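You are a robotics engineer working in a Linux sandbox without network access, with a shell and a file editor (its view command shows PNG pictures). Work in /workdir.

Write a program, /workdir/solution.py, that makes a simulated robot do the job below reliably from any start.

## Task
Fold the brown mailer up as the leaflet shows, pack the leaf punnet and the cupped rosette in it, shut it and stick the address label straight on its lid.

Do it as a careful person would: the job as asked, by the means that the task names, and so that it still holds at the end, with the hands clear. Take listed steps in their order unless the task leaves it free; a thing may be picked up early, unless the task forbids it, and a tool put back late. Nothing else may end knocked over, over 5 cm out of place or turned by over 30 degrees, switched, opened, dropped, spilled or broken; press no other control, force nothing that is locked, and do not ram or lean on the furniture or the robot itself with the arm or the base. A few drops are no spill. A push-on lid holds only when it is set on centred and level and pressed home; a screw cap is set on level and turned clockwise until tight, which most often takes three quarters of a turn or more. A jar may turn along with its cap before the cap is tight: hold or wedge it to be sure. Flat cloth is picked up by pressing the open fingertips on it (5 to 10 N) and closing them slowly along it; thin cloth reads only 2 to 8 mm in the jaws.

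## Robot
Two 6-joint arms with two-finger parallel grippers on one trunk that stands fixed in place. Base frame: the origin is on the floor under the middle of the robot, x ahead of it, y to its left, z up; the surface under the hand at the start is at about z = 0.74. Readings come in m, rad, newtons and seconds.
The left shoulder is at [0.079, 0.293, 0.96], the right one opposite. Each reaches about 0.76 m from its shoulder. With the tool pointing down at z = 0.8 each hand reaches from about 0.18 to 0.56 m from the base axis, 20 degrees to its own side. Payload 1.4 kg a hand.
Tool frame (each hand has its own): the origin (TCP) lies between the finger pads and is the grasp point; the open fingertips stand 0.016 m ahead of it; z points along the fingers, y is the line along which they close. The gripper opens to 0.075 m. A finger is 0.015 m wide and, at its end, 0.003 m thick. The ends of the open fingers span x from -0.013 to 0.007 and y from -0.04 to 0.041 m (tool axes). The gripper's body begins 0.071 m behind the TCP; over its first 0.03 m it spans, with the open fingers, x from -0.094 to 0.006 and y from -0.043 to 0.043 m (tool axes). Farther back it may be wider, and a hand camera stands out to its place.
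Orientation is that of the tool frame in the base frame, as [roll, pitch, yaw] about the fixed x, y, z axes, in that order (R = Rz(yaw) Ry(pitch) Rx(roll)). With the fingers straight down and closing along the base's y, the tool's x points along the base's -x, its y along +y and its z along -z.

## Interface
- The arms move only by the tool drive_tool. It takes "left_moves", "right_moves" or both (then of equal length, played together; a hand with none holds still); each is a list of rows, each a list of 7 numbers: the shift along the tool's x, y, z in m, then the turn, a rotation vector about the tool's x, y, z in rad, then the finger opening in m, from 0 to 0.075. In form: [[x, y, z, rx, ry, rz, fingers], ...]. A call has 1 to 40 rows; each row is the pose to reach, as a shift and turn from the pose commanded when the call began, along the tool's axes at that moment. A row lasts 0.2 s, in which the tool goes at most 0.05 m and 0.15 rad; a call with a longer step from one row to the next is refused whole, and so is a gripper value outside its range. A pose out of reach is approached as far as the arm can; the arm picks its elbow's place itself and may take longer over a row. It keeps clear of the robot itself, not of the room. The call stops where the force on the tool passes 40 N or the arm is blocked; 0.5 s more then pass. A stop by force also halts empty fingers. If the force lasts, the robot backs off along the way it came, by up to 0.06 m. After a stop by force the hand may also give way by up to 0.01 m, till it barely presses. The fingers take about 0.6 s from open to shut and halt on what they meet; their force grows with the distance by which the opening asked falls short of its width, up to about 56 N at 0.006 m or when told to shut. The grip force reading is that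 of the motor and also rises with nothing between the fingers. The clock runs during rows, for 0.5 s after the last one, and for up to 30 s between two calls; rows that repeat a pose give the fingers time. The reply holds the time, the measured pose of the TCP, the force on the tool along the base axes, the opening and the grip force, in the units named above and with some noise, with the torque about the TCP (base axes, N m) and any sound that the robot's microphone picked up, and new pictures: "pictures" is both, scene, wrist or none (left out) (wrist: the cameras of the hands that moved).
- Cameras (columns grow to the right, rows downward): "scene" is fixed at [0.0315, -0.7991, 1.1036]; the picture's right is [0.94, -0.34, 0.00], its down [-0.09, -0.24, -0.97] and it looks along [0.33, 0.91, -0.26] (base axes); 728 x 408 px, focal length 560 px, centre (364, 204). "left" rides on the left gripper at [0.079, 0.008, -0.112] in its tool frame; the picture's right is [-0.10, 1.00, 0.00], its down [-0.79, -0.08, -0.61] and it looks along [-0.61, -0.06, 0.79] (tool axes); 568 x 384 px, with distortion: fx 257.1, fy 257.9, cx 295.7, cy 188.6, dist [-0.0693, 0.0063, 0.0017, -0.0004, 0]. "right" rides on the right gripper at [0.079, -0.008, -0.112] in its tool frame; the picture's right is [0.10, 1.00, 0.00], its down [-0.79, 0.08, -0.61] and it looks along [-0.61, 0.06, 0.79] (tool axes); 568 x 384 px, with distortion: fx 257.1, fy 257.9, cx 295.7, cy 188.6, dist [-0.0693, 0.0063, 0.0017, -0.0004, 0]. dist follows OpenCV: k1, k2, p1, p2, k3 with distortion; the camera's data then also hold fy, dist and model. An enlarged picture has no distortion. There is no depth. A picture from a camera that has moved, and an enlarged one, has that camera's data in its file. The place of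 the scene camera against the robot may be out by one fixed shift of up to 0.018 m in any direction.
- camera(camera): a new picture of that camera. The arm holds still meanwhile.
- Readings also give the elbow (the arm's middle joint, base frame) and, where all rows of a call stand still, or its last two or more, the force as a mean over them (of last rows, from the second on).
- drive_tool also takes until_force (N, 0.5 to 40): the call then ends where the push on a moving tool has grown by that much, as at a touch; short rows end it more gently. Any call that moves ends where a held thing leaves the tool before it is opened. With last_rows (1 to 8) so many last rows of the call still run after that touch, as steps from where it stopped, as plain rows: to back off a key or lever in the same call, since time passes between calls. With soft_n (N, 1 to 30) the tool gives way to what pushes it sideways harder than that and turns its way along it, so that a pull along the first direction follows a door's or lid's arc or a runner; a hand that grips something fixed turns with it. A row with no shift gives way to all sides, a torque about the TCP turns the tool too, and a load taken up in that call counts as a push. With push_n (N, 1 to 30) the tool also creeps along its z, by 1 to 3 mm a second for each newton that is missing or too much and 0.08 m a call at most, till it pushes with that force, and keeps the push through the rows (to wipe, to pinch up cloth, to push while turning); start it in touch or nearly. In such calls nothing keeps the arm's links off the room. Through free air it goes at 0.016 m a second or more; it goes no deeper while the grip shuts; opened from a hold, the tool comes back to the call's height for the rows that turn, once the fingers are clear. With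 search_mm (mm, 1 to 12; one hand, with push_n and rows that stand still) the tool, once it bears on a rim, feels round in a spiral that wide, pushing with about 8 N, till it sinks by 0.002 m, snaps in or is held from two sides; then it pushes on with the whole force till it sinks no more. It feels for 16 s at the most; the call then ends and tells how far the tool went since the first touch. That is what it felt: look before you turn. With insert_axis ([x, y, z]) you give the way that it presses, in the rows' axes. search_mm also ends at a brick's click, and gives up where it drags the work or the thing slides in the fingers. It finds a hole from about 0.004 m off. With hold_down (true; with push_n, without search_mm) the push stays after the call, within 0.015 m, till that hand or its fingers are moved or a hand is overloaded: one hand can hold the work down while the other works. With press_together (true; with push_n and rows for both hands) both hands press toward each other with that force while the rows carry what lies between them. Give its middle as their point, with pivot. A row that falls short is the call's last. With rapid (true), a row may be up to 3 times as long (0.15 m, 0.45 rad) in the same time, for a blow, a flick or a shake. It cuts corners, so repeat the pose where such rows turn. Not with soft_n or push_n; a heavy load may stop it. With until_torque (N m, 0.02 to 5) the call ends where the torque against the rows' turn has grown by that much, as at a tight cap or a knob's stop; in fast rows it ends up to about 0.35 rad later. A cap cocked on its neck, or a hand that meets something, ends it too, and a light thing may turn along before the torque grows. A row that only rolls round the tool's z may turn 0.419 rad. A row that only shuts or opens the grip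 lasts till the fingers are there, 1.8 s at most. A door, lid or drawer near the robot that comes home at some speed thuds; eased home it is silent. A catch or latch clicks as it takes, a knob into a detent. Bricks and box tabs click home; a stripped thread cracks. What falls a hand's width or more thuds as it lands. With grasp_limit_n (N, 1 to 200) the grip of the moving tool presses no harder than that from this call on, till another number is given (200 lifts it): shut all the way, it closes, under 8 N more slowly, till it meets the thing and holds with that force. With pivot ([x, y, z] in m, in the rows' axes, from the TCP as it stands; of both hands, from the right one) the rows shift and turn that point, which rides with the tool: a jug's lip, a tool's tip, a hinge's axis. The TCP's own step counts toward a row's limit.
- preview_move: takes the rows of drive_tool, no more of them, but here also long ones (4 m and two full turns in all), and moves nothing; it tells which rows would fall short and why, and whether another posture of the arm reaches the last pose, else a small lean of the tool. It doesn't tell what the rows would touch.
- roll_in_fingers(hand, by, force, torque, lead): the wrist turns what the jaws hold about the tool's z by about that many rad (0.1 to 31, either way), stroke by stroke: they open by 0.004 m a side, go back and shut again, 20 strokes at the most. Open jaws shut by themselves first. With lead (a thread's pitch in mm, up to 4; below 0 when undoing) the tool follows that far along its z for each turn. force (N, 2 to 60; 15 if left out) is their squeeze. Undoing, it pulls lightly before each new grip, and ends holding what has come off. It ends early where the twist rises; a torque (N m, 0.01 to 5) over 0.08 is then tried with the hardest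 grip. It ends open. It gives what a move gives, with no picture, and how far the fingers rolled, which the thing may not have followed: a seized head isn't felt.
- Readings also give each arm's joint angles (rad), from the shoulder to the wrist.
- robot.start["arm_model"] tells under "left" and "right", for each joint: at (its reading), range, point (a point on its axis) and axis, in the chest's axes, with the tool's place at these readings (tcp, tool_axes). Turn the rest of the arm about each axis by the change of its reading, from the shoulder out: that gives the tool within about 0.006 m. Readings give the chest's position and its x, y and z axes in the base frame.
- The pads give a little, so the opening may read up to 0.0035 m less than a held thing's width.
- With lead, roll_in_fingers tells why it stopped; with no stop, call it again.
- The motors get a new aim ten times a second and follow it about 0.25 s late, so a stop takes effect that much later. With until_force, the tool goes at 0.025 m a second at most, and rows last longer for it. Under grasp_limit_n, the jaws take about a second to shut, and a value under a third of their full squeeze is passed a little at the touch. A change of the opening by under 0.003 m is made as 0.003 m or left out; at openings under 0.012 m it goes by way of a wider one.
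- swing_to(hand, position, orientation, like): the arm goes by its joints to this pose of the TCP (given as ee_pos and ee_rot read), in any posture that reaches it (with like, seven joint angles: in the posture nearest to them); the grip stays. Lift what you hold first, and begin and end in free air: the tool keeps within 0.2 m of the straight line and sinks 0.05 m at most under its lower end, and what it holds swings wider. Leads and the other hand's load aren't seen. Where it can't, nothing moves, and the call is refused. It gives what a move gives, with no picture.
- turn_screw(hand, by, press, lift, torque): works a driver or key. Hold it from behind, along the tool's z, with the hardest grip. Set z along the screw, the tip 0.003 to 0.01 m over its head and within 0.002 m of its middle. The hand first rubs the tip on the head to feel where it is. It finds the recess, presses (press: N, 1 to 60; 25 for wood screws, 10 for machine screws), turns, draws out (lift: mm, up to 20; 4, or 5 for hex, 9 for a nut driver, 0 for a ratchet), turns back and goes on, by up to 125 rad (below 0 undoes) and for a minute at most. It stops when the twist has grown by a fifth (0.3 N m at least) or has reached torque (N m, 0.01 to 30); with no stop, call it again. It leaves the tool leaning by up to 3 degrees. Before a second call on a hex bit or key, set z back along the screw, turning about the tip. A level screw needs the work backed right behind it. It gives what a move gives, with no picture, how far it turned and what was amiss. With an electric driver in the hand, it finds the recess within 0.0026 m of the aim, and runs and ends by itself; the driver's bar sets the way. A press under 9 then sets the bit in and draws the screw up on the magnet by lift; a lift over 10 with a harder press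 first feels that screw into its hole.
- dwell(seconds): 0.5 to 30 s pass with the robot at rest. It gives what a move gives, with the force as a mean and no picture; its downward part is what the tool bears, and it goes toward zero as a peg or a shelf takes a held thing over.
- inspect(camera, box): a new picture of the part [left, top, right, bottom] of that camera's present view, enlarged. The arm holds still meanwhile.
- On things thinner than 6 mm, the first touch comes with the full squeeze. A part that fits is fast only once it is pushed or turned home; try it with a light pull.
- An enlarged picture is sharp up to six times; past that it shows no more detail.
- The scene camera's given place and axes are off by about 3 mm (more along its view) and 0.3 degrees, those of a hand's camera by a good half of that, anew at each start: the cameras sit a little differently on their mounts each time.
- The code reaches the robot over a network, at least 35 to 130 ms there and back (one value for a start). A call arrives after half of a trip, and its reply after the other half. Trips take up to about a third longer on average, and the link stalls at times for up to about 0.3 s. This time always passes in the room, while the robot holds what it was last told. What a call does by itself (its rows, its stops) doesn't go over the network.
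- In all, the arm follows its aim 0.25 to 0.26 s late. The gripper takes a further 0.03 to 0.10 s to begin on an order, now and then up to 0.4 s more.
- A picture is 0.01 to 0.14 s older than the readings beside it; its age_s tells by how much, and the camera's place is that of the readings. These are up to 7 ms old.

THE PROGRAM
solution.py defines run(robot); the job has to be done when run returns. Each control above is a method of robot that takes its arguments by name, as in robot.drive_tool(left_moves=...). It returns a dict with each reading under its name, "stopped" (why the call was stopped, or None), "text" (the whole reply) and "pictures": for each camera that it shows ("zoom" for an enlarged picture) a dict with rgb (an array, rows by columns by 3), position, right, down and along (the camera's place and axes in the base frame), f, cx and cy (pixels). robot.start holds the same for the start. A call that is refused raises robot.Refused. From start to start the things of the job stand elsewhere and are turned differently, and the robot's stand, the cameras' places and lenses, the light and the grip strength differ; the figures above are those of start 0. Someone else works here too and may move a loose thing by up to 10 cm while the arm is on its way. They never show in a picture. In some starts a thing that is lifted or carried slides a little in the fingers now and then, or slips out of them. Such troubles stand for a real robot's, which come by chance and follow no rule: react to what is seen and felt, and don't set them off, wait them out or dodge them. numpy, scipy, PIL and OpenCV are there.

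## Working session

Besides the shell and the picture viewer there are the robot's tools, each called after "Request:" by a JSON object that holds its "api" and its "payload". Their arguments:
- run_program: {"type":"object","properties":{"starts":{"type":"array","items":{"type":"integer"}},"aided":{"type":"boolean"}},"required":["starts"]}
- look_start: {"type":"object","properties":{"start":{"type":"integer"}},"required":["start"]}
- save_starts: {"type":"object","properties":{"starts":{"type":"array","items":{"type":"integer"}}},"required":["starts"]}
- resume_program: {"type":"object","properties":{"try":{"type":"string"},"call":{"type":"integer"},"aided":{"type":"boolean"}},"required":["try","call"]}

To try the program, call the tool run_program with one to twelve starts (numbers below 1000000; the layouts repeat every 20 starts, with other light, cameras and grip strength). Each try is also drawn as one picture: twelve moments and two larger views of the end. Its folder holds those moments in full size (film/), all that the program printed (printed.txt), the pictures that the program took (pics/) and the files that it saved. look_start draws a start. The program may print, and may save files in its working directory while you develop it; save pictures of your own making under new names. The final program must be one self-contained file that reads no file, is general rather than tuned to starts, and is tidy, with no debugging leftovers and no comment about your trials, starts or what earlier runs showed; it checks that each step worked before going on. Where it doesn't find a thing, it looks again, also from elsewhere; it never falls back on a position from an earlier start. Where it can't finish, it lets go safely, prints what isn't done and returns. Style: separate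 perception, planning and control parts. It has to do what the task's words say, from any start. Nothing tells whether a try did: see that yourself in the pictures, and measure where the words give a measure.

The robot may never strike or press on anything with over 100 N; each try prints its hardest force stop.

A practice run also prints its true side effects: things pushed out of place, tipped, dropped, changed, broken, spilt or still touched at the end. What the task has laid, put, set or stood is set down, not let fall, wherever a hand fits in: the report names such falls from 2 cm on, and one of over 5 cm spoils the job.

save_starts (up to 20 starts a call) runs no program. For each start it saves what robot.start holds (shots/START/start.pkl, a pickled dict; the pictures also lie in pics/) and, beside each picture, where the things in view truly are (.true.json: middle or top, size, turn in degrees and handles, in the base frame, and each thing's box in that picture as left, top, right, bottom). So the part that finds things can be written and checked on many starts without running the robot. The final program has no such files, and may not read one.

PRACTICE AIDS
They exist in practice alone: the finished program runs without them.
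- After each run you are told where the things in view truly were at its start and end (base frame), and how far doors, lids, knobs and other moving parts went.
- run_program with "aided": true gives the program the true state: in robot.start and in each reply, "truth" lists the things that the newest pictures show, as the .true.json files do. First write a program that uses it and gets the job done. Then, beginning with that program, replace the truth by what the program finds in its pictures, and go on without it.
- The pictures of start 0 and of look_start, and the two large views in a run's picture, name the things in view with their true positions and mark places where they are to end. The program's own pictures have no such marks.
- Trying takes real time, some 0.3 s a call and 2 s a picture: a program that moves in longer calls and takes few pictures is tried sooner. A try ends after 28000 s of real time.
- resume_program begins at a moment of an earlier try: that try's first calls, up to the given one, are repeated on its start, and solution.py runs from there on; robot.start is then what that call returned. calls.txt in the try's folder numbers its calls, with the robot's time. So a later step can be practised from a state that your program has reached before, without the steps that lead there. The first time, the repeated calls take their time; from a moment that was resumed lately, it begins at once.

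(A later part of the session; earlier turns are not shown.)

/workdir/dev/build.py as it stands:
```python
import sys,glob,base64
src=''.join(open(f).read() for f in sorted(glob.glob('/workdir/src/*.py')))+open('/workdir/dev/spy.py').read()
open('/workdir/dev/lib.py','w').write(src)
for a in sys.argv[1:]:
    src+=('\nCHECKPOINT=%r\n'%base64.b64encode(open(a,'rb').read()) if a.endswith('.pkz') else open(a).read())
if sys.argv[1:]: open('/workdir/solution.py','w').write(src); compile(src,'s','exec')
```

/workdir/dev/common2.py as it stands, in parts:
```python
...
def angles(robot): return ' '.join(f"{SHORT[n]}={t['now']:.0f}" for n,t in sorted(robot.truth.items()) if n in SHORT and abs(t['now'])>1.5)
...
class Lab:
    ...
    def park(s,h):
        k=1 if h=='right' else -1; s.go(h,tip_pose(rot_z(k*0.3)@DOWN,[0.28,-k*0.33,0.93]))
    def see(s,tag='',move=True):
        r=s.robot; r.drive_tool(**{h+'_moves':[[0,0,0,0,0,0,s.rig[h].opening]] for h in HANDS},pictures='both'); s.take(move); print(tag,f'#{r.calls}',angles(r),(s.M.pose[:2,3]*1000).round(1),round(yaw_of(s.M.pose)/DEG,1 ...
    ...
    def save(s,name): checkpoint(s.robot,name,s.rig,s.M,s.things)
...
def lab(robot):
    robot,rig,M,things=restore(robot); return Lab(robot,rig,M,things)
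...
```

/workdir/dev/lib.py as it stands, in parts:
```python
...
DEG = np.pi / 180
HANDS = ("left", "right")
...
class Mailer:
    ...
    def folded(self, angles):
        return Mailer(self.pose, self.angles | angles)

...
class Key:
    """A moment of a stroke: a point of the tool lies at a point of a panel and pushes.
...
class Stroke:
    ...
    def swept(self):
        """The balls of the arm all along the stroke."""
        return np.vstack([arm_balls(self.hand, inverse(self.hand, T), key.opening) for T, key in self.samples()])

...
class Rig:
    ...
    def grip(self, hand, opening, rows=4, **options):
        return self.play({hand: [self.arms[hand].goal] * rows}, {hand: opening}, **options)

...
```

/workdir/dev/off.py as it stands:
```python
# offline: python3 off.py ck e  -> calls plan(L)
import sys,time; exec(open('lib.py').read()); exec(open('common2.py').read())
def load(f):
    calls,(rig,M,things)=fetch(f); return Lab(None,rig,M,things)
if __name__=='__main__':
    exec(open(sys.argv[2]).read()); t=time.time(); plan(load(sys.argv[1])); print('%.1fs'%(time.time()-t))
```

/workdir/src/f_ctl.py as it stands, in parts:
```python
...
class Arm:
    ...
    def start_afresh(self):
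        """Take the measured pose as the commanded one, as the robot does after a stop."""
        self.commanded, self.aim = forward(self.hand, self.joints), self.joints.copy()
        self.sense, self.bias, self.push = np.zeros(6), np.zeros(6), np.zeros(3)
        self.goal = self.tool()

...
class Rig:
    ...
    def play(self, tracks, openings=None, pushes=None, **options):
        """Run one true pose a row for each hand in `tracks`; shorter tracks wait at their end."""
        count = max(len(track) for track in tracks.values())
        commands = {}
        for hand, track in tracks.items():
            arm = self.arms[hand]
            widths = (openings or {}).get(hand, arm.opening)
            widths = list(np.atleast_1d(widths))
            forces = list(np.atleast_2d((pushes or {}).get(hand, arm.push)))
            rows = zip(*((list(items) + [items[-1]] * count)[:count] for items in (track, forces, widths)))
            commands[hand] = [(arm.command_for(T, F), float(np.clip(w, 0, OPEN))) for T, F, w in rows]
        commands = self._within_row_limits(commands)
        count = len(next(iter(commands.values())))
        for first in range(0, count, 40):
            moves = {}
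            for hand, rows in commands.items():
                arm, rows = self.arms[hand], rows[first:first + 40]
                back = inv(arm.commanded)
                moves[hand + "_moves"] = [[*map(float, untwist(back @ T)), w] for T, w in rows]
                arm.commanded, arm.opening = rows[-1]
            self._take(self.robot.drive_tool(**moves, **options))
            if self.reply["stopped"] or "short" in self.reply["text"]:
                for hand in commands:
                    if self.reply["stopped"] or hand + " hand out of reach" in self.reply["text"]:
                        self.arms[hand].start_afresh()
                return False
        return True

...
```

Request:
{"api": "resume_program", "payload": {"try": "047_start1", "call": 170, "aided": true}}

```text
start 1: the program ran to its end; ended at 460 s after 16 calls; force stops 0; side effects: none; picture: runs/048_start1/film.png
truly, at the start (base frame, m): brown mailer middle [0.282, -0.097, 0.741], turned -84.0 degrees; leaf punnet middle [0.357, 0.23, 0.76], turned -59.0 degrees; brown mailer inside top [0.286, -0.096, 0.743], turned -84.0 degrees; cupped rosette middle [0.442, 0.282, 0.763], turned -59.0 degrees; address label middle [0.419, -0.427, 0.815], turned -106.0 degrees; brown mailer right back ear middle [0.371, -0.189, 0.741], turned to 0.0 degrees (shut 90.0, open 0.0); brown mailer right outer wall middle [0.294, -0.211, 0.741], turned to -0.0 degrees (shut 90.0, open 0.0); brown mailer left inner wall middle [0.264, 0.086, 0.741], turned to -0.0 degrees (shut 90.0, open 0.0); brown mailer right wall top middle [0.298, -0.246, 0.741], turned to -0.0 degrees (shut 90.0, open 0.0); brown mailer left wall top middle [0.267, 0.052, 0.741], turned to -0.0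 degrees (shut 90.0, open 0.0); brown mailer back wall middle [0.363, -0.088, 0.741], turned to -0.0 degrees (shut 90.0, open 0.0); brown mailer right inner wall middle [0.301, -0.28, 0.741], turned to -0.0 degrees (shut 90.0, open 0.0); brown mailer right lid wing middle [0.45, -0.175, 0.741], turned to 0.0 degrees (shut 90.0, open 0.0); brown mailer left outer wall middle [0.271, 0.018, 0.741], turned to -0.0 degrees (shut 90.0, open 0.0); brown mailer left back ear middle [0.351, 0.012, 0.741], turned to 0.0 degrees (shut 90.0, open 0.0); brown mailer right front ear middle [0.214, -0.206, 0.741], turned to -0.0 degrees (shut 90.0, open 0.0)
truly, at the end (base frame, m): brown mailer middle [0.386, -0.147, 0.741], turned -76.0 degrees; leaf punnet middle [0.357, 0.231, 0.76], turned -59.0 degrees; brown mailer inside top [0.39, -0.146, 0.743], turned -76.0 degrees; cupped rosette middle [0.443, 0.282, 0.763], turned -59.0 degrees; address label middle [0.419, -0.427, 0.815], turned -106.0 degrees; brown mailer right wall top middle [0.405, -0.225, 0.805], turned to 84.2 degrees (shut 90.0, open 0.0); brown mailer front wall middle [0.337, -0.159, 0.773], turned to 86.8 degrees (shut 90.0, open 0.0); brown mailer right inner wall middle [0.405, -0.221, 0.775], turned to 95.1 degrees (shut 90.0, open 0.0); brown mailer right outer wall middle [0.406, -0.228, 0.773], turned to 89.5 degrees (shut 90.0, open 0.0); brown mailer right front ear middle [0.377, -0.232, 0.773], turned to 89.4 degrees (shut 90.0, open 0.0); brown mailer right back ear middle [0.45, -0.213, 0.778], turned to 89.4 degrees (shut 90.0, open 0.0); brown mailer lid middle [0.49, -0.121, 0.836], turned to -0.8 degrees (shut 90.0, open 0.0); brown mailer back wall middle [0.449, -0.131, 0.769], turned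 to 58.9 degrees (shut 90.0, open 0.0); brown mailer right lid wing middle [0.512, -0.213, 0.835], turned to -0.2 degrees (shut 90.0, open 0.0); brown mailer tuck flap middle [0.528, -0.112, 0.9], turned to 0.3 degrees (shut 90.0, open 0.0); brown mailer left front ear middle [0.313, -0.061, 0.771], turned to 0.7 degrees (shut 90.0, open 0.0)
truly, parts that move: brown mailer right back ear turns from 90 (shut) to 0 (open) degrees: 0 at the start, 0 to 91.3 on the way, 89.4 at the end; brown mailer right outer wall turns from 90 (shut) to 0 (open) degrees: -0 at the start, -0 to 90.4 on the way, 89.5 at the end; brown mailer left inner wall turns from 90 (shut) to 0 (open) degrees: -0 at the start, -0 to -0 on the way, -0 at the end; brown mailer right wall top turns from 90 (shut) to 0 (open) degrees: -0 at the start, -0 to 92.3 on the way, 84.2 at the end; brown mailer left wall top turns from 90 (shut) to 0 (open) degrees: -0 at the start, -0.3 to -0 on the way, -0.3 at the end; brown mailer back wall turns from 90 (shut) to 0 (open) degrees: -0 at the start, -0 to 60.4 on the way, 58.9 at the end; brown mailer right inner wall turns from 90 (shut) to 0 (open) degrees: -0 at the start, -0 to 108.5 on the way, 95.1 at the end; brown mailer right lid wing turns from 90 (shut) to 0 (open) degrees: 0 at the start, -0.2 to 1.3 on the way, -0.2 at the end
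on #173 B=60 F=87 rbe=89 rfe=89 ri=101 ro=90 rt=78 [355.  -89.8] -72.5 1
  ~~ 174 heard: click
p6 #175 B=60 F=87 rbe=89 rfe=89 ri=99 ro=90 rt=80 [355.  -89.8] -72.5 1
[81. -3. 66.] [-0.  0. 10.]
p14 #177 B=60 F=88 rbe=89 rfe=89 ri=99 ro=90 rt=80 [355.  -89.8] -72.5 1
[81. -4. 65.] [ 0. -2. 16.]
p25 #179 B=60 F=88 rbe=89 rfe=89 ri=95 ro=90 rt=84 [355.  -89.6] -72.6 1
[81. -4. 65.] [-1. -0. 24.]
pressed #181 F=88 rbe=89 rfe=89 ri=95 ro=90 rt=84 [354.9 -90.2] -72.6 1
checkpoint pressed call 181
let go #184 B=59 F=87 rbe=89 rfe=89 ri=95 ro=90 rt=84 [ 386.2 -147. ] -76.1 0
free #186 B=59 F=87 rbe=89 rfe=89 ri=95 ro=90 rt=84 [ 386.2 -147. ] -76.1 0
checkpoint free call 186
```

```bash
cd /workdir && grep "^#\|left_contact\|left_ee_pos" runs/047_start1/log.txt | paste - - - | cut -c1-170 | sed -n '4,10p'; grep "^#\|left_contact\|left_ee_pos" runs/048_start1/log.txt | paste - - - | cut -c1-170 | tail -6
```

```text
#158 drive_tool {'right_moves': 3, 'pictures': 'both'}	left_ee_pos: [0.2806, -0.05, 0.7949]	left_contact_force: [-0.9, 1.9, 22.5]
#159 drive_tool {'right_moves': 5, 'pictures': 'both'}	left_ee_pos: [0.2806, -0.05, 0.7949]	left_contact_force: [0.6, 1.8, 21.9]
#160 drive_tool {'right_moves': 5, 'pictures': 'both'}	left_ee_pos: [0.2851, -0.0558, 0.8032]	left_contact_force: [-0.4, 1.4, 4.7]
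#161 drive_tool {'right_moves': 4}	left_ee_pos: [0.2854, -0.0564, 0.8037]	left_contact_force: [0.8, -1.3, 2.1]
#162 drive_tool {'left_moves': 1, 'right_moves': 1, 'pictures': 'both'}	left_ee_pos: [0.2854, -0.0564, 0.8037]	left_contact_force: [0.2, -1.2, 1.8]
#163 drive_tool {'right_moves': 4}	left_ee_pos: [0.2853, -0.0566, 0.8037]	left_contact_force: [-0.5, -0.3, 1.9]
#164 drive_tool {'left_moves': 1, 'right_moves': 1, 'pictures': 'both'}	left_ee_pos: [0.2853, -0.0566, 0.8037]	left_contact_force: [0.4, -0.5, 3.4]
#181 drive_tool {'left_moves': 1, 'right_moves': 1, 'pictures': 'both'}	left_ee_pos: [0.2865, -0.0583, 0.805]	left_contact_force: [0.3, -0.1, 1.5]
#182 drive_tool {'left_moves': 8}	left_ee_pos: [0.3116, -0.0987, 0.8711]	left_contact_force: [1.0, -0.3, -2.5]
#183 drive_tool {'left_moves': 4}	left_ee_pos: [0.314, -0.1049, 0.8822]	left_contact_force: [-0.2, -0.1, -2.0]
#184 drive_tool {'left_moves': 1, 'right_moves': 1, 'pictures': 'both'}	left_ee_pos: [0.3141, -0.105, 0.8825]	left_contact_force: [-0.2, -0.2, -1.6]
#185 drive_tool {'left_moves': 9}	left_ee_pos: [0.3027, -0.0892, 0.9865]	left_contact_force: [-0.6, -0.8, -1.1]
#186 drive_tool {'left_moves': 1, 'right_moves': 1, 'pictures': 'both'}	left_ee_pos: [0.3016, -0.0872, 0.9835]	left_contact_force: [0.3, -0.3, -1.6]
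```

```bash
cd /workdir && python3 - <<'E'
s=open('src/f_ctl.py').read()
s=s.replace('''                for hand in commands:
                    if self.reply["stopped"] or hand''','''                for hand in HANDS:
                    if self.reply["stopped"] or hand''')
open('src/f_ctl.py','w').write(s)
E
cat > dev/e22.py <<'E'
def backup(M):
    K=lambda a,p,Q,**o:Key(M.folded({'back':a*DEG}),'back',p,(0,0,Q),**o)
    a0=M.angles['back']/DEG
    return [K(a0,(150,135,-25),0),K(a0,(60,125,-15),0),K(a0+5,(60,120,-4),2,stop=True),K(75,(60,120,-3),4,stop=True),K(90,(60,120,-3),5,stop=True),K(95,(60,120,-3),8,stop=True),K(80,(60,125,-20),0),K(70,(150,135,-25),0)]
def hold(M): return [Key(M,'base',(-20,-5,50)),Key(M,'base',(-20,-5,2),rows=8),Key(M,'base',(-20,-5,2),(0,0,-22),rows=5,stop=True)]
def plan(L):
    S=L.plan('right',backup(L.M),np.array([[0,1,1,.01]])); L.plan('left',hold(L.M),S.swept())
def run(robot):
    L=lab(robot); L.rig['left'].start_afresh(); L.see('start'); L.park('right')
    S=L.plan('right',backup(L.M),np.array([[0,1,1,.01]])); L.run(L.plan('left',hold(L.M),S.swept())); L.see('held'); L.save('held')
    L.run(L.plan('right',backup(L.M))); L.see('end'); L.save('end')
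E
cd dev; python3 build.py; python3 off.py ../runs/048_start1/ck_free.pkz e22.py; cd ..; python3 dev/build.py runs/048_start1/ck_free.pkz dev/common2.py dev/e22.py
```

```text
 plan 139.2 70 rows (360,315,28) (0,333,60) (9,303,61) (60,340,32) (82,20,18) (75,275,9) {'joints': 1.3, 'stretch': 5.4, 'back': 0.7, 'lid': 16.3, 'tuck': 27.6, 'right wing': 129.6, 'feeder': 3.5}
 plan 0.2 14 rows (90,210,23) (90,210,23) (90,210,23) (90,210,23) (90,210,23) (90,210,23) {}
2.3s
```

```bash
cd /workdir && python3 - <<'E'
s=open('dev/e22.py').read()
i=s.index("    return [K(a0,(150"); j=s.index("def hold")
s=s[:i]+"    return [K(a0,(150,166,-25),0),K(a0,(100,166,-20),0),K(a0+8,(95,166,-10),1,stop=True),K(80,(85,160,-5),2,stop=True),K(90,(75,150,-4),2,stop=True),K(97,(70,140,-3),3,stop=True),K(80,(95,160,-20),0),K(70,(150,160,-25),0)]\n"+s[j:]
open('dev/e22.py','w').write(s)
E
cd dev; python3 off.py ../runs/048_start1/ck_free.pkz e22.py; cd ..; python3 dev/build.py runs/048_start1/ck_free.pkz dev/common2.py dev/e22.py
```

```text
 plan 35.5 36 rows (75,295,21) (75,327,14) (99,344,22) (90,2,30) (90,333,33) (90,315,28) {'joints': 0.7, 'stretch': 3.6, 'right wing': 11.6}
 plan 0.2 14 rows (90,210,23) (90,210,23) (90,210,23) (90,210,23) (90,210,23) (90,210,23) {}
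2.4s
```

Request:
{"api": "resume_program", "payload": {"try": "048_start1", "call": 186, "aided": true}}

```text
start 1: the program ran to its end; ended at 490 s after 12 calls; force stops 0; side effects: post box is still touched; picture: runs/049_start1/film.png
truly, at the start (base frame, m): brown mailer middle [0.282, -0.097, 0.741], turned -84.0 degrees; leaf punnet middle [0.357, 0.23, 0.76], turned -59.0 degrees; brown mailer inside top [0.286, -0.096, 0.743], turned -84.0 degrees; cupped rosette middle [0.442, 0.282, 0.763], turned -59.0 degrees; address label middle [0.419, -0.427, 0.815], turned -106.0 degrees; brown mailer right back ear middle [0.371, -0.189, 0.741], turned to 0.0 degrees (shut 90.0, open 0.0); brown mailer right outer wall middle [0.294, -0.211, 0.741], turned to -0.0 degrees (shut 90.0, open 0.0); brown mailer left inner wall middle [0.264, 0.086, 0.741], turned to -0.0 degrees (shut 90.0, open 0.0); brown mailer right wall top middle [0.298, -0.246, 0.741], turned to -0.0 degrees (shut 90.0, open 0.0); brown mailer left wall top middle [0.267, 0.052, 0.741], turned to -0.0 degrees (shut 90.0, open 0.0); brown mailer back wall middle [0.363, -0.088, 0.741], turned to -0.0 degrees (shut 90.0, open 0.0); brown mailer right inner wall middle [0.301, -0.28, 0.741], turned to -0.0 degrees (shut 90.0, open 0.0); brown mailer right lid wing middle [0.45, -0.175, 0.741], turned to 0.0 degrees (shut 90.0, open 0.0); brown mailer left outer wall middle [0.271, 0.018, 0.741], turned to -0.0 degrees (shut 90.0, open 0.0); brown mailer left back ear middle [0.351, 0.012, 0.741], turned to 0.0 degrees (shut 90.0, open 0.0); brown mailer right front ear middle [0.214, -0.206, 0.741], turned to -0.0 degrees (shut 90.0, open 0.0)
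truly, at the end (base frame, m): brown mailer middle [0.386, -0.147, 0.741], turned -76.0 degrees; leaf punnet middle [0.357, 0.231, 0.76], turned -59.0 degrees; address label middle [0.419, -0.427, 0.815], turned -106.0 degrees; brown mailer front wall middle [0.337, -0.159, 0.773], turned to 87.5 degrees (shut 90.0, open 0.0); brown mailer right lid wing middle [0.479, -0.215, 0.85], turned to 44.6 degrees (shut 90.0, open 0.0); brown mailer back wall middle [0.444, -0.132, 0.771], turned to 69.2 degrees (shut 90.0, open 0.0); brown mailer left front ear middle [0.313, -0.06, 0.771], turned to 0.7 degrees (shut 90.0, open 0.0); brown mailer left outer wall middle [0.358, -0.035, 0.742], turned to 0.1 degrees (shut 90.0, open 0.0); brown mailer left back ear middle [0.422, -0.034, 0.769], turned to -6.0 degrees (shut 90.0, open 0.0); brown mailer right inner wall middle [0.404, -0.221, 0.775], turned to 95.1 degrees (shut 90.0, open 0.0); brown mailer right outer wall middle [0.406, -0.228, 0.773], turned to 89.5 degrees (shut 90.0, open 0.0); brown mailer left wall top middle [0.35, -0.001, 0.742], turned to 1.0 degrees (shut 90.0, open 0.0); brown mailer right wall top middle [0.405, -0.225, 0.805], turned to 84.2 degrees (shut 90.0, open 0.0); brown mailer right back ear middle [0.444, -0.215, 0.777], turned to 89.7 degrees (shut 90.0, open 0.0); brown mailer lid middle [0.473, -0.125, 0.844], turned to -1.6 degrees (shut 90.0, open 0.0); brown mailer left lid wing middle [0.45, -0.033, 0.844], turned to -0.0 degrees (shut 90.0, open 0.0)
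truly, parts that move: brown mailer right back ear turns from 90 (shut) to 0 (open) degrees: 0 at the start, 0 to 89.7 on the way, 89.7 at the end; brown mailer right outer wall turns from 90 (shut) to 0 (open) degrees: -0 at the start, -0 to 89.7 on the way, 89.5 at the end; brown mailer left inner wall turns from 90 (shut) to 0 (open) degrees: -0 at the start, -0 to -0 on the way, -0 at the end; brown mailer right wall top turns from 90 (shut) to 0 (open) degrees: -0 at the start, -0 to 84.3 on the way, 84.2 at the end; brown mailer left wall top turns from 90 (shut) to 0 (open) degrees: -0 at the start, -0.3 to 1 on the way, 1 at the end; brown mailer back wall turns from 90 (shut) to 0 (open) degrees: -0 at the start, -0 to 69.5 on the way, 69.2 at the end; brown mailer right inner wall turns from 90 (shut) to 0 (open) degrees: -0 at the start, -0 to 105.2 on the way, 95.1 at the end; brown mailer right lid wing turns from 90 (shut) to 0 (open) degrees: 0 at the start, -0.2 to 90.2 on the way, 44.6 at the end
start #187 B=59 F=87 rbe=89 rfe=89 ri=95 ro=90 rt=84 [ 386.2 -147. ] -76.1 0
 plan 35.5 36 rows (75,295,21) (75,327,14) (99,344,22) (90,2,30) (90,333,33) (90,315,28) {'joints': 0.7, 'stretch': 3.6, 'right wing': 11.6}
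 plan 0.2 14 rows (90,210,23) (90,210,23) (90,210,23) (90,210,23) (90,210,23) (90,210,23) {}
   [-28. -11.   3.] [-20.  -5.   2.] [ 1. -1. 22.] 0 B=59 F=87 lbe=-6 rbe=89 rfe=89 ri=95 ro=90 rt=84 ([0.386, -0.147, 0.741], -76.0, 0)
held #191 B=59 F=87 lbe=-6 rbe=89 rfe=89 ri=95 ro=90 rt=84 [ 386.2 -147. ] -76.1 0
checkpoint held call 191
 plan 35.5 36 rows (75,295,21) (75,327,14) (99,344,22) (90,2,30) (90,333,33) (90,315,28) {'joints': 0.7, 'stretch': 3.6, 'right wing': 11.6}
   [ 96. 100. 102.] [ 95. 104. 104.] [2. 6. 0.] 0 B=68 F=87 lbe=-6 L=4 rbe=89 ri=95 rw=5 ro=90 rt=84 ([0.386, -0.147, 0.741], -76.0, 0)
   [ 87.  83. 109.] [ 85.  73. 108.] [1. 8. 1.] 0 B=69 F=87 lbe=-6 L=13 rbe=90 ri=95 rw=18 rt=84 ([0.386, -0.147, 0.741], -76.0, 0)
   [88. 68. 95.] [ 75.  53. 101.] [0. 1. 1.] 0 B=69 F=87 lbe=-6 L=12 rbe=90 ri=95 rw=32 ro=90 rt=84 ([0.386, -0.147, 0.741], -76.0, 0)
   [75. 31. 86.] [70. 41. 91.] [ 3.  3. -0.] 0 B=70 F=87 L=2 rbe=90 rfe=89 ri=95 rw=90 ro=90 rt=84 ([0.386, -0.147, 0.741], -76.0, 0)
end #198 B=69 F=88 lbe=-6 L=-2 rbe=90 ri=95 rw=45 ro=90 rt=84 [ 386. -147.] -76.1 0
checkpoint end call 198
```

```bash
cd /workdir
cat > dev/e23.py <<'E'
def backfold(M):
    K=lambda a,p,Q,**o:Key(M.folded({'back':a*DEG}),'back',p,(0,0,Q),**o)
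    a0=M.angles['back']/DEG
    up=[(a0,(106,166,-14),1),(90,(85,160,-5),1.5),(112,(70,135,-4),2),(132,(55,102,-3),3),(150,(50,102,-3),5)]
    return [K(a0,(150,166,-22),0)]+[K(*k) for k in up]+[K(160,(50,102,-3),Q,rows=3,stop=True) for Q in (10,18,26,33)]+[K(155,(50,102,-3),6,rows=4)]+[K(a,p,Q/2) for a,p,Q in up[:1:-1]]+[K(100,(80,150,-6),0),K(90,(95,160,-15),0),K(88,(150,160,-30),0)]
def plan(L):
    L.M.angles['back']=76.3*DEG; return L.plan('right',backfold(L.M))
def run(robot):
    L=lab(robot); L.run(plan(L)); L.see('released'); L.save('b3')
E
cd dev; python3 off.py ../runs/032_start1/ck_b2.pkz e23.py; cd ..; python3 dev/build.py runs/032_start1/ck_b2.pkz dev/common2.py dev/e23.py
```

```text
 plan 0.7 64 rows (59,180,0) (75,137,6) (75,137,6) (75,137,6) (75,137,6) (59,180,0) {'tuck': 3.3}
2.2s
```

Request:
{"api": "resume_program", "payload": {"try": "032_start1", "call": 125, "aided": true}}

```text
start 1: the program ran to its end; ended at 319 s after 7 calls; force stops 0; side effects: post box left inner is still touched; picture: runs/050_start1/film.png
truly, at the start (base frame, m): brown mailer middle [0.282, -0.097, 0.741], turned -84.0 degrees; leaf punnet middle [0.357, 0.23, 0.76], turned -59.0 degrees; brown mailer inside top [0.286, -0.096, 0.743], turned -84.0 degrees; cupped rosette middle [0.442, 0.282, 0.763], turned -59.0 degrees; address label middle [0.419, -0.427, 0.815], turned -106.0 degrees; brown mailer right back ear middle [0.371, -0.189, 0.741], turned to 0.0 degrees (shut 90.0, open 0.0); brown mailer right outer wall middle [0.294, -0.211, 0.741], turned to -0.0 degrees (shut 90.0, open 0.0); brown mailer left inner wall middle [0.264, 0.086, 0.741], turned to -0.0 degrees (shut 90.0, open 0.0); brown mailer right wall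 top middle [0.298, -0.246, 0.741], turned to -0.0 degrees (shut 90.0, open 0.0); brown mailer left wall top middle [0.267, 0.052, 0.741], turned to -0.0 degrees (shut 90.0, open 0.0); brown mailer back wall middle [0.363, -0.088, 0.741], turned to -0.0 degrees (shut 90.0, open 0.0); brown mailer right inner wall middle [0.301, -0.28, 0.741], turned to -0.0 degrees (shut 90.0, open 0.0); brown mailer right lid wing middle [0.45, -0.175, 0.741], turned to 0.0 degrees (shut 90.0, open 0.0); brown mailer left outer wall middle [0.271, 0.018, 0.741], turned to -0.0 degrees (shut 90.0, open 0.0); brown mailer left back ear middle [0.351, 0.012, 0.741], turned to 0.0 degrees (shut 90.0, open 0.0); brown mailer right front ear middle [0.214, -0.206, 0.741], turned to -0.0 degrees (shut 90.0, open 0.0)
truly, at the end (base frame, m): brown mailer middle [0.339, -0.091, 0.742], turned -83.0 degrees; leaf punnet middle [0.357, 0.231, 0.76], turned -59.0 degrees; brown mailer inside top [0.342, -0.09, 0.743], turned -83.0 degrees; cupped rosette middle [0.443, 0.282, 0.763], turned -59.0 degrees; address label middle [0.419, -0.427, 0.815], turned -106.0 degrees; brown mailer left inner wall middle [0.317, 0.092, 0.741], turned to 0.3 degrees (shut 90.0, open 0.0); brown mailer left wall top middle [0.321, 0.058, 0.741], turned to -0.2 degrees (shut 90.0, open 0.0); brown mailer left outer wall middle [0.325, 0.023, 0.742], turned to -0.0 degrees (shut 90.0, open 0.0); brown mailer right lid wing middle [0.382, -0.182, 0.85], turned to 1.2 degrees (shut 90.0, open 0.0); brown mailer left back ear middle [0.387, 0.012, 0.773], turned to -38.4 degrees (shut 90.0, open 0.0); brown mailer right back ear middle [0.409, -0.18, 0.773], turned to -38.4 degrees (shut 90.0, open 0.0); brown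 mailer left front ear middle [0.255, 0.001, 0.761], turned to 0.7 degrees (shut 90.0, open 0.0); brown mailer left lid wing middle [0.36, 0.007, 0.85], turned to -0.0 degrees (shut 90.0, open 0.0); brown mailer right wall top middle [0.356, -0.24, 0.742], turned to 0.5 degrees (shut 90.0, open 0.0); brown mailer right outer wall middle [0.352, -0.205, 0.742], turned to -0.0 degrees (shut 90.0, open 0.0); brown mailer right inner wall middle [0.36, -0.274, 0.742], turned to 0.0 degrees (shut 90.0, open 0.0)
truly, parts that move: brown mailer right back ear turns from 90 (shut) to 0 (open) degrees: 0 at the start, -75.4 to 0 on the way, -38.4 at the end; brown mailer right outer wall turns from 90 (shut) to 0 (open) degrees: -0 at the start, -0 to -0 on the way, -0 at the end; brown mailer left inner wall turns from 90 (shut) to 0 (open) degrees: -0 at the start, -0 to 0.3 on the way, 0.3 at the end; brown mailer right wall top turns from 90 (shut) to 0 (open) degrees: -0 at the start, -0 to 0.5 on the way, 0.5 at the end; brown mailer left wall top turns from 90 (shut) to 0 (open) degrees: -0 at the start, -0.2 to -0 on the way, -0.2 at the end; brown mailer back wall turns from 90 (shut) to 0 (open) degrees: -0 at the start, -0 to 163 on the way, 163 at the end; brown mailer right inner wall turns from 90 (shut) to 0 (open) degrees: -0 at the start, -0 to -0 on the way, 0 at the end; brown mailer right lid wing turns from 90 (shut) to 0 (open) degrees: 0 at the start, 0 to 1.4 on the way, 1.2 at the end
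 plan 0.7 64 rows (59,180,0) (75,137,6) (75,137,6) (75,137,6) (75,137,6) (59,180,0) {'tuck': 3.3}
   [ 62. -14.  37.] [50.  0. 21.] [ 3.  6. 21.] 0 B=147 F=50 lbe=-20 L=22 rbe=-20 ([0.339, -0.091, 0.741], -83.0, 0)
   [ 62. -18.  33.] [50.  0. 21.] [ 2.  7. 24.] 0 B=151 F=41 lbe=-30 L=21 rbe=-30 ([0.339, -0.091, 0.741], -83.0, 0)
   [ 62. -21.  28.] [50.  0. 21.] [ 1. 10. 27.] 0 B=156 F=32 lbe=-46 L=18 rbe=-46 ([0.339, -0.091, 0.741], -83.0, 0)
   [ 62. -27.  18.] [50.  0. 21.] [ 1. 12. 30.] 0 B=163 F=25 lbe=-75 L=10 rbe=-75 ([0.339, -0.091, 0.741], -83.0, 0)
released #132 lbe=-38 rbe=-38 [338.6 -91. ] -83.5 0
checkpoint b3 call 132
```

```bash
cd /workdir; ls runs | tr '\n' ' '; echo; sed -n 95,266p dev/common.py
```

```text
002_start0 003_start13 004_start16 005_start1 006_start1 007_start1 008_start1 009_start1 010_start1 011_start1 012_start1 013_start1 014_start1 015_start1 016_start1 017_start1 018_start1 019_start1 020_start1 021_start1 022_start1 023_start1 024_start1 025_start1 026_start1 027_start1 028_start1 029_start1 030_start1 031_start1 032_start1 033_start1 034_start1 035_start1 036_start1 036_start6 037_start1 038_start1 039_start1 040_start1 041_start1 042_start1 043_start1 044_start1 045_start1 046_start1 047_start1 048_start1 049_start1 050_start1 
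def find_hold(L,h,strokes,spots,on,verbose=True):
    W=np.vstack([S.balls() for S in strokes]); boxes={'plinth':PLINTH}|L.things; B0=L.M.poses()
    for j,S in enumerate(strokes):
        for k,r in enumerate(S.sample(9)):
            Q=r[2].poses()
            for n,b in r[2].boxes().items():
                if top_of(b)>0.75: boxes[f'{n}{j}.{k}']=b
    Bl=Blocks(boxes); best=[]
    for u,v in spots:
        for yaw in range(-90,270,30):
            for toward,by,g in [(yaw,0,0.065),(yaw,15,0.065),(yaw,30,0.065),(yaw+180,20,0.065),(yaw+180,40,0.065),(yaw+180,55,0.065),(yaw,0,0),(yaw,25,0),(yaw+180,25,0),(yaw+180,50,0)]+[(yaw+d,b,0) for d in (90,-90,135,-135) for b in (25,45)]:
                R=lean(yaw,toward,by); T=L.P(R,[u,v,2]); m=L.rig[h].margin(T)
                if m<0.25 or inverse(h,T)[2]<FOREARM_BEND+1.1: continue
                tips=np.array([u,v,0])+np.outer([1,-1],R[:,1]*g*500)
                if not all(on[0]<=t[0]<=on[1] and on[2]<=t[1]<=on[3] for t in tips): continue
                b=arm_balls(h,inverse(h,T),g); far=np.linalg.norm(b[:,:3]-apply(T,TIP),axis=1)>0.06
                g1=Bl.gaps(b).min(); g3=(b[far,2]-b[far,3]).min()-0.74
                if min(g1,g3)<0: continue
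                g2=gap_between(b,W)
                best.append((min(g1*2,g2,g3*2,0.04)-by*0.0001+g*0.2,(u,v),yaw,toward,by,g,int(g1*1000),int(g2*1000),round(m,2)))
    best.sort(key=lambda b:-b[0]); b=best[0]
    if verbose: print(' hold',b[1:])
    return lean(*b[2:5]),b[1],b[5]
def run_stroke(L,S,up=25,start=True):
    rig=L.rig; h=S.h; T0=S.rows[0][0]
    if start: L.go(h,T0@shift([0,0,-up*MM]),S.rows[0][4]); L.path(h,[T0],0.03)
    rows=[]
    for k,r in enumerate(S.rows):
        rows.append(r)
        if r[3] or k==len(S.rows)-1:
            rig.play({h:[x[0] for x in rows]},{h:[x[4] for x in rows]},{h:[x[1] for x in rows]},**({'pictures':PICS} if r[3]==2 else {})); rows=[]
            print('  ',L.loc(h,S.pt),(apply(inv(L.M.pose)@r[0],S.pt)*1000).round(0),L.force(h),*((angles(L.robot),where(L.robot)) if r[3]==2 else ()))
def back_off(L,h,d=40,way=None):
    a=L.rig[h]; T=a.goal; E=T@shift([0,0,-d*MM]) if way is None else shift(L.F(way)*MM)@T
    L.rig.play({h:[T]*2+L.rig.line(h,[E],0.04)},None,{h:[a.push*.5,a.push*0]})
def edge_lift(L,h,R,p,inward,hinge,axis,top,name,follow=0.0,C=5,Q=2.0,g=0.075,gap=6,cuts=()):
    inward=np.array(inward,float); p=np.array([p[0],p[1],-1.5]); sign=-np.sign(R[:,1]@inward); pt=FT(g,sign)
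    S=Stroke(h,g,pt); P=lambda q:L.P(R,q,pt); M=L.M
    S.add(P(p-gap*inward+[0,0,4]),[0,0,0],M)
    for k,f in enumerate((1,2,2.5,2.5)): S.add(P(p-gap*inward),[0,0,-f],M,k==3)
    for j,k in enumerate(np.minimum(np.arange(1,9)/6,1)): S.add(P(p-gap*inward*(1-k)),L.F(C*k*inward-Z*(2.5-k)),M,j==7)
    r=np.linalg.norm(np.cross(unit(axis),p-hinge)); a=0; cuts=[*cuts,top]
    while a<top:
        a=min(top,a+min(1.5+a*r/57*0.25,6)/r*57.3); A=about(hinge,axis,a); q=apply(A,p*MM); t=unit(np.cross(axis,q-np.array(hinge)*MM)); cut=a>=cuts[0]
        if cut: cuts.pop(0)
        S.add(L.P(from_rotvec(unit(axis)*a*DEG*follow)@R,q/MM,pt),L.F(C*A[:3,:3]@inward+t*Q*min(1,a/10)),M.folded({name:a*DEG}),2*cut)
    return S
BASE_SPOTS=[(u,v) for u in (-45,-20,0,20,45) for v in (-25,0,25)]; ON_BASE=(-70,70,-40,40)
def mix(A,B,t): return A@from_rotvec(np.clip(t,0,1)*to_rotvec(A.T@B))
def drive(L,h,R0,R1,p,inward,hinge,axis,top,name,C=3.5,Q=1.0,g=0.0,gap=7,cuts=(),deep=22,swap=(40,70)):
    """edge drive that slips behind the panel"""
    inward=unit(inward); p=np.array([p[0],p[1],-1.5]); hinge=np.array(hinge,float); pt=TIP
    if g: pt=FT(g,-np.sign(R0[:,1]@inward))
    S=Stroke(h,g,pt); P=lambda q:L.P(R0,q,pt); M=L.M
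    S.add(P(p-gap*inward+[0,0,4]),[0,0,0],M)
    for k,f in enumerate((.7,1.4,2,2)): S.add(P(p-gap*inward),[0,0,-f],M,k==3)
    for j,k in enumerate(np.minimum(np.arange(1,9)/6,1)): S.add(P(p-gap*inward*(1-k)),L.F(C*k*inward-Z*(2-k)),M,j==7)
    radial=np.cross(np.cross(unit(axis),p-hinge),unit(axis)); r=np.linalg.norm(radial); a=0; cuts=[*cuts,top]
    while a<top:
        a=min(top,a+min(1.5+a*r/57*0.25,8)/r*57.3); A=about(hinge,axis,a); k=np.clip((a-swap[0])/(swap[1]-swap[0]),0,1)
        q=apply(A,(p-radial/r*deep*k)*MM); t=unit(np.cross(axis,q-hinge*MM)); cut=a>=cuts[0]
        if cut: cuts.pop(0)
        S.add(L.P(mix(R0,R1,(a-10)/(swap[1]-10)),q/MM,pt),L.F(C*(1-k)*A[:3,:3]@inward+t*Q*min(1,a/10)),M.folded({name:a*DEG}),2*cut)
    return S
DRAG_SPOTS=[(s*u,v) for s in (1,-1) for u,v in ((50,0),(115,0),(180,0),(40,160),(50,-80))]
def flat_pose(x,y,yaw): return pose(rot_z(yaw*DEG),[x,y,.7415])
def find_drag(L,goal):
    B=L.M.pose; way=[blend(B,goal,t,np.zeros(3)) for t in (0,.5,1)]; Bl=[Blocks({'plinth':PLINTH}|L.things|raised(Mailer(W,L.M.angles))) for W in way]; opts={}
    for h in HANDS:
        s=1 if h=='right' else -1; opts[h]=[]
        for u,v in DRAG_SPOTS:
            if u*s<0 or (v>50 and L.M.angles['back']>0.1) or (v<-50 and L.M.angles['front']>0.1): continue
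            best=None
            for yaw in (30,70,110,150,190,230):
                for toward,by in ((0,0),(-45,25),(-90,20),(0,20)):
                    R=B[:3,:3]@lean(90+s*(yaw-90),90+s*(toward-90),by); Ts=[tip_pose(R,apply(W,np.array([u,v,2])*MM)) for W in way]
                    m=min(L.rig[h].margin(T) for T in Ts)
                    if m<0.25 or min(inverse(h,T)[2] for T in Ts)<FOREARM_BEND+1.15: continue
                    b=[arm_balls(h,inverse(h,T),0) for T in Ts]; g=min(x.gaps(y).min() for x,y in zip(Bl,b))
                    opts[h].append((min(g,0.03)+0.01*min(m,.5)-by*1e-4,(u,v),R,b))
        opts[h]=sorted(opts[h],key=lambda o:-o[0])
        opts[h]=[o for k,o in enumerate(opts[h]) if sum(p[1]==o[1] for p in opts[h][:k])<3]
    best=max(((min(a[0],b[0],min(gap_between(x,y) for x,y in zip(a[3],b[3]))-0.01)+0.03*min(np.hypot(*np.subtract(a[1],b[1]))/230,1),a,b) for a in opts['left'] for b in opts['right']),key=lambda x:x[0])
    print(' drag',round(best[0],3),best[1][1],best[2][1]); return dict(zip(HANDS,(best[1][1:3],best[2][1:3])))
def drag(L,goal,f=13):
    rig=L.rig; B=L.M.pose; G=find_drag(L,goal); P=lambda h,W,w:tip_pose(G[h][1],apply(W,np.array([*G[h][0],w])*MM))
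    for h in HANDS: L.go(h,P(h,B,30),0.0)
    rig.play({h:rig.eased(h,rig.line(h,[P(h,B,3)],0.04)) for h in HANDS})
    rig.play({h:[P(h,B,1.5)]*3 for h in HANDS},None,{h:[[0,0,-f*k] for k in (.4,.8,1)] for h in HANDS})
    d={h:apply(P(h,goal,0),TIP)-apply(P(h,B,0),TIP) for h in HANDS}; n=int(max(np.linalg.norm(x) for x in d.values())/0.008)+3
    rig.play({h:[P(h,blend(B,goal,min(1,k/n),np.zeros(3)),1.5) for k in range(1,n+3)] for h in HANDS},None,{h:-f*Z+0.42*f*unit(d[h]) for h in HANDS})
    print(' lag',[(rig[h].lag()*1000).round(1) for h in HANDS],[rig[h].force for h in HANDS])
    now={h:tip_pose(G[h][1],[*rig[h].tip()[:2],0.743]) for h in HANDS}
    rig.play({h:[now[h]]*3+[shift([0,0,z])@now[h] for z in (.004,.012,.03,.05,.06)] for h in HANDS},None,{h:[[0,0,-f],[0,0,-f/2],[0,0,0]] for h in HANDS})
def padR(trace,out,lam,tau):
    """flare along heading trace; pad plane leans by lam toward heading(out side); twist tau toward camera side (+) """
    o=heading((trace+90)*DEG); o*=np.sign(o@heading(out*DEG)); R=from_rotvec(np.cross(Z,o)*lam*DEG)@rot_z(trace*DEG)@DOWN
    return R@rot_y(-tau*DEG)
def scoop(L,h,keys,p,inward,hinge,axis,name,gap=8,corner=-1):
    """keys: (angle,trace,lam,tau,C,Q,deep,g,n rows,cut)"""
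    out=inward+180; inward=heading(inward*DEG); p=np.array([p[0],p[1],-1.2]); hinge=np.array(hinge,float); k0=np.array(keys[0][:8],float)
    R0=padR(k0[1],out,k0[2],k0[3]); PT=lambda g:TIP+[corner*0.0052,-np.sign(R0[:,1]@inward)*g/2*MM,0]; pt=PT(k0[7])
    S=Stroke(h,k0[7]*MM,pt); P=lambda q:L.P(R0,q,pt); M=L.M
    S.add(P(p-gap*inward+[0,0,4]),[0,0,0],M)
    for k,f in enumerate((.7,1.4,2,2)): S.add(P(p-gap*inward),[0,0,-f],M,k==3)
    for j,k in enumerate(np.minimum(np.arange(1,9)/6,1)): S.add(P(p-gap*inward*(1-k)),L.F(k0[4]*k*inward-Z*(2-k)),M,j==7)
    radial=np.cross(np.cross(unit(axis),p-hinge),unit(axis))
    for key in keys[1:]:
        k1=np.array(key[:8],float)
        for j in range(1,key[8]+1):
            a,tr,lam,tau,C,Q,deep,g=k0+(k1-k0)*j/key[8]; A=about(hinge,axis,a); q=apply(A,(p+inward*deep)*MM); t=unit(np.cross(axis,q-hinge*MM))
            S.add(L.P(padR(tr,out,lam,tau),q/MM,PT(g)),L.F(C*A[:3,:3]@inward+t*Q),M.folded({name:a*DEG}),key[9]*(j==key[8]),g*MM)
        k0=k1
    return S
def sweepk(L,h,name,keys,g=0.0,pt=TIP):
    """keys: (angle,R,(u,v,w) on the flat panel,Q,n,cut)"""
    S=Stroke(h,g,pt)
    for k0,k1 in zip(keys[:1]+keys[:-1],keys):
        for j in range(1,k1[4]+1):
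            t=j/k1[4]; a,p,Q=[(1-t)*np.array(k0[i],float)+t*np.array(k1[i],float) for i in (0,2,3)]
            M=L.M.folded({name:a*DEG}); T=M.poses()[name]; S.add(tip_pose(L.M.pose[:3,:3]@mix(k0[1],k1[1],t),apply(T,p*MM),pt),T[:3,2]*Q,M,k1[5]*(j==k1[4]))
    return S
def raised(M): return {n:b for n,b in M.boxes().items() if top_of(b)>0.75}
def sweep(L,h,R,name,p,A,g=0.0,Q=1.0,cuts=(),back=None,step=10,pt=TIP,R1=None,hold=2,also={}):
    """tip follows the point p (flat coords, w<0 behind) of panel `name` through the angles A"""
    S=Stroke(h,g,pt); cuts=list(cuts); P=PANELS[name]; r=abs((np.array(p)*MM-P.crease)@P.outward); n=int((A[1]-A[0])*DEG*r/(step*MM))+1
    def add(a,Q,cut,k):
        M=L.M.folded({name:a*DEG}|also); T=M.poses()[name]; S.add(tip_pose(L.M.pose[:3,:3]@(R if R1 is None else mix(R,R1,k)),apply(T,np.array(p)*MM),pt),T[:3,2]*Q,M,cut)
    for k in np.linspace(0,1,n+1):
        a=A[0]+k*(A[1]-A[0]); cut=bool(cuts) and a>=cuts[0]
        if cut: cuts.pop(0)
        add(a,Q*min(1,k*4),2*cut,k)
    for j in range(hold): add(A[1],Q,2*(j==hold-1),1)
    if back is not None:
        for a in np.linspace(A[1],back,int(n*(A[1]-back)/(A[1]-A[0])/1.5)+2)[1:]: add(a,0,0,(a-A[0])/(A[1]-A[0]))
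    return S
def enter(L,S,way,speed=0.04):
    T=S.rows[0][0]; L.go(S.h,shift(L.F(way)*MM)@T,S.rows[0][4]); L.path(S.h,[T],speed,ease=False); run_stroke(L,S,start=False)
def park(L,h):
    s=1 if h=='right' else -1; L.go(h,tip_pose(rot_z(s*0.3)@DOWN,[0.28,-s*0.33,0.93]))

def lineage_of(n):
    n=PANELS[n].parent; return [] if n is None else [n]+lineage_of(n)

def follow(L,h,name,keys,M=None):
    """keys: (angle,R,(u,v,w) on the flat panel,tool point mm rel. TIP (x,side,back),(C,Q),g mm,n,cut); R in level box frame"""
    S=Stroke(h,keys[0][5]*MM,TIP); M0=M or L.M; P=PANELS[name]
    for k0,k1 in zip(keys[:1]+keys[:-1],keys):
        for j in range(1,k1[6]+1):
            t=j/k1[6]; a,p,c,F,g=[(1-t)*np.array(k0[i],float)+t*np.array(k1[i],float) for i in (0,2,3,4,5)]
            M=M0.folded({name:a*DEG}); T=M.poses()[name]; pt=TIP+np.array([c[0],c[1]*g/2,-c[2]])*MM
            S.add(tip_pose(L.M.pose[:3,:3]@mix(k0[1],k1[1],t),apply(T,p*MM),pt),T[:3,:3]@(Z*F[1]-P.outward*F[0]),M,k1[7]*(j==k1[6]),g*MM)
    return S
def bend(S): return round(min(inverse(S.h,r[0])[2] if inverse(S.h,r[0]) is not None else 0 for r in S.rows)-FOREARM_BEND,2)
def vhold(L,h,u0,al,b=14,sig=30,g=0.075):
    s=1 if h=='left' else -1; al*=DEG; d=-b*np.cos(al)+np.sqrt((g*1000+2.5)**2-(b*np.sin(al))**2); psi=np.arctan2(d*np.sin(al),b+d*np.cos(al))
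    R=rot_x(-psi)@rot_y(-s*sig*DEG)@rot_z(0 if s>0 else np.pi)@DOWN; pt=TIP+[0.004,np.sign(R[1,1])*(g/2+0.0012),0]
    return L.P(R,[u0,49+b,1.5],pt),Mailer(L.M.pose@about((0,49,0),-X,al/DEG),L.M.angles|{'back':al})

def family(name): return [n for n in PANELS if n==name or name in lineage_of(n)]
def touch(S,name,sink=0.002,verbose=True,only=None):
    """pull each row back along the panel normal till the hand only just touches the moving panels"""
    out=[]; log=[]
    for T,f,M,cut,g in S.rows:
        Q=M.poses(); B=Blocks({n:(Q[n],PANELS[n].slab) for n in only or family(name)}); n=Q[name][:3,2]; b=moved_balls(T,hand_balls(S.h,g))
        for d in np.arange(0,0.12,0.001):
            D=B.distances(b-np.r_[n*d,0])
            if D.min()>-sink: break
        i,j=np.unravel_index(D.argmin(),D.shape); c=apply(inv(Q[B.names[i]]),b[j,:3]-n*d)*1000
        log.append(f"{M.angles[name]/DEG:.0f}:{B.names[i][-4:]}({c[0]:.0f},{c[1]:.0f})-{d*1000:.0f}"); out.append((shift(-n*d)@T,f,M,cut,g))
    if verbose: print(' '.join(log[::max(1,len(log)//12)]))
    S.rows=out; return S
```

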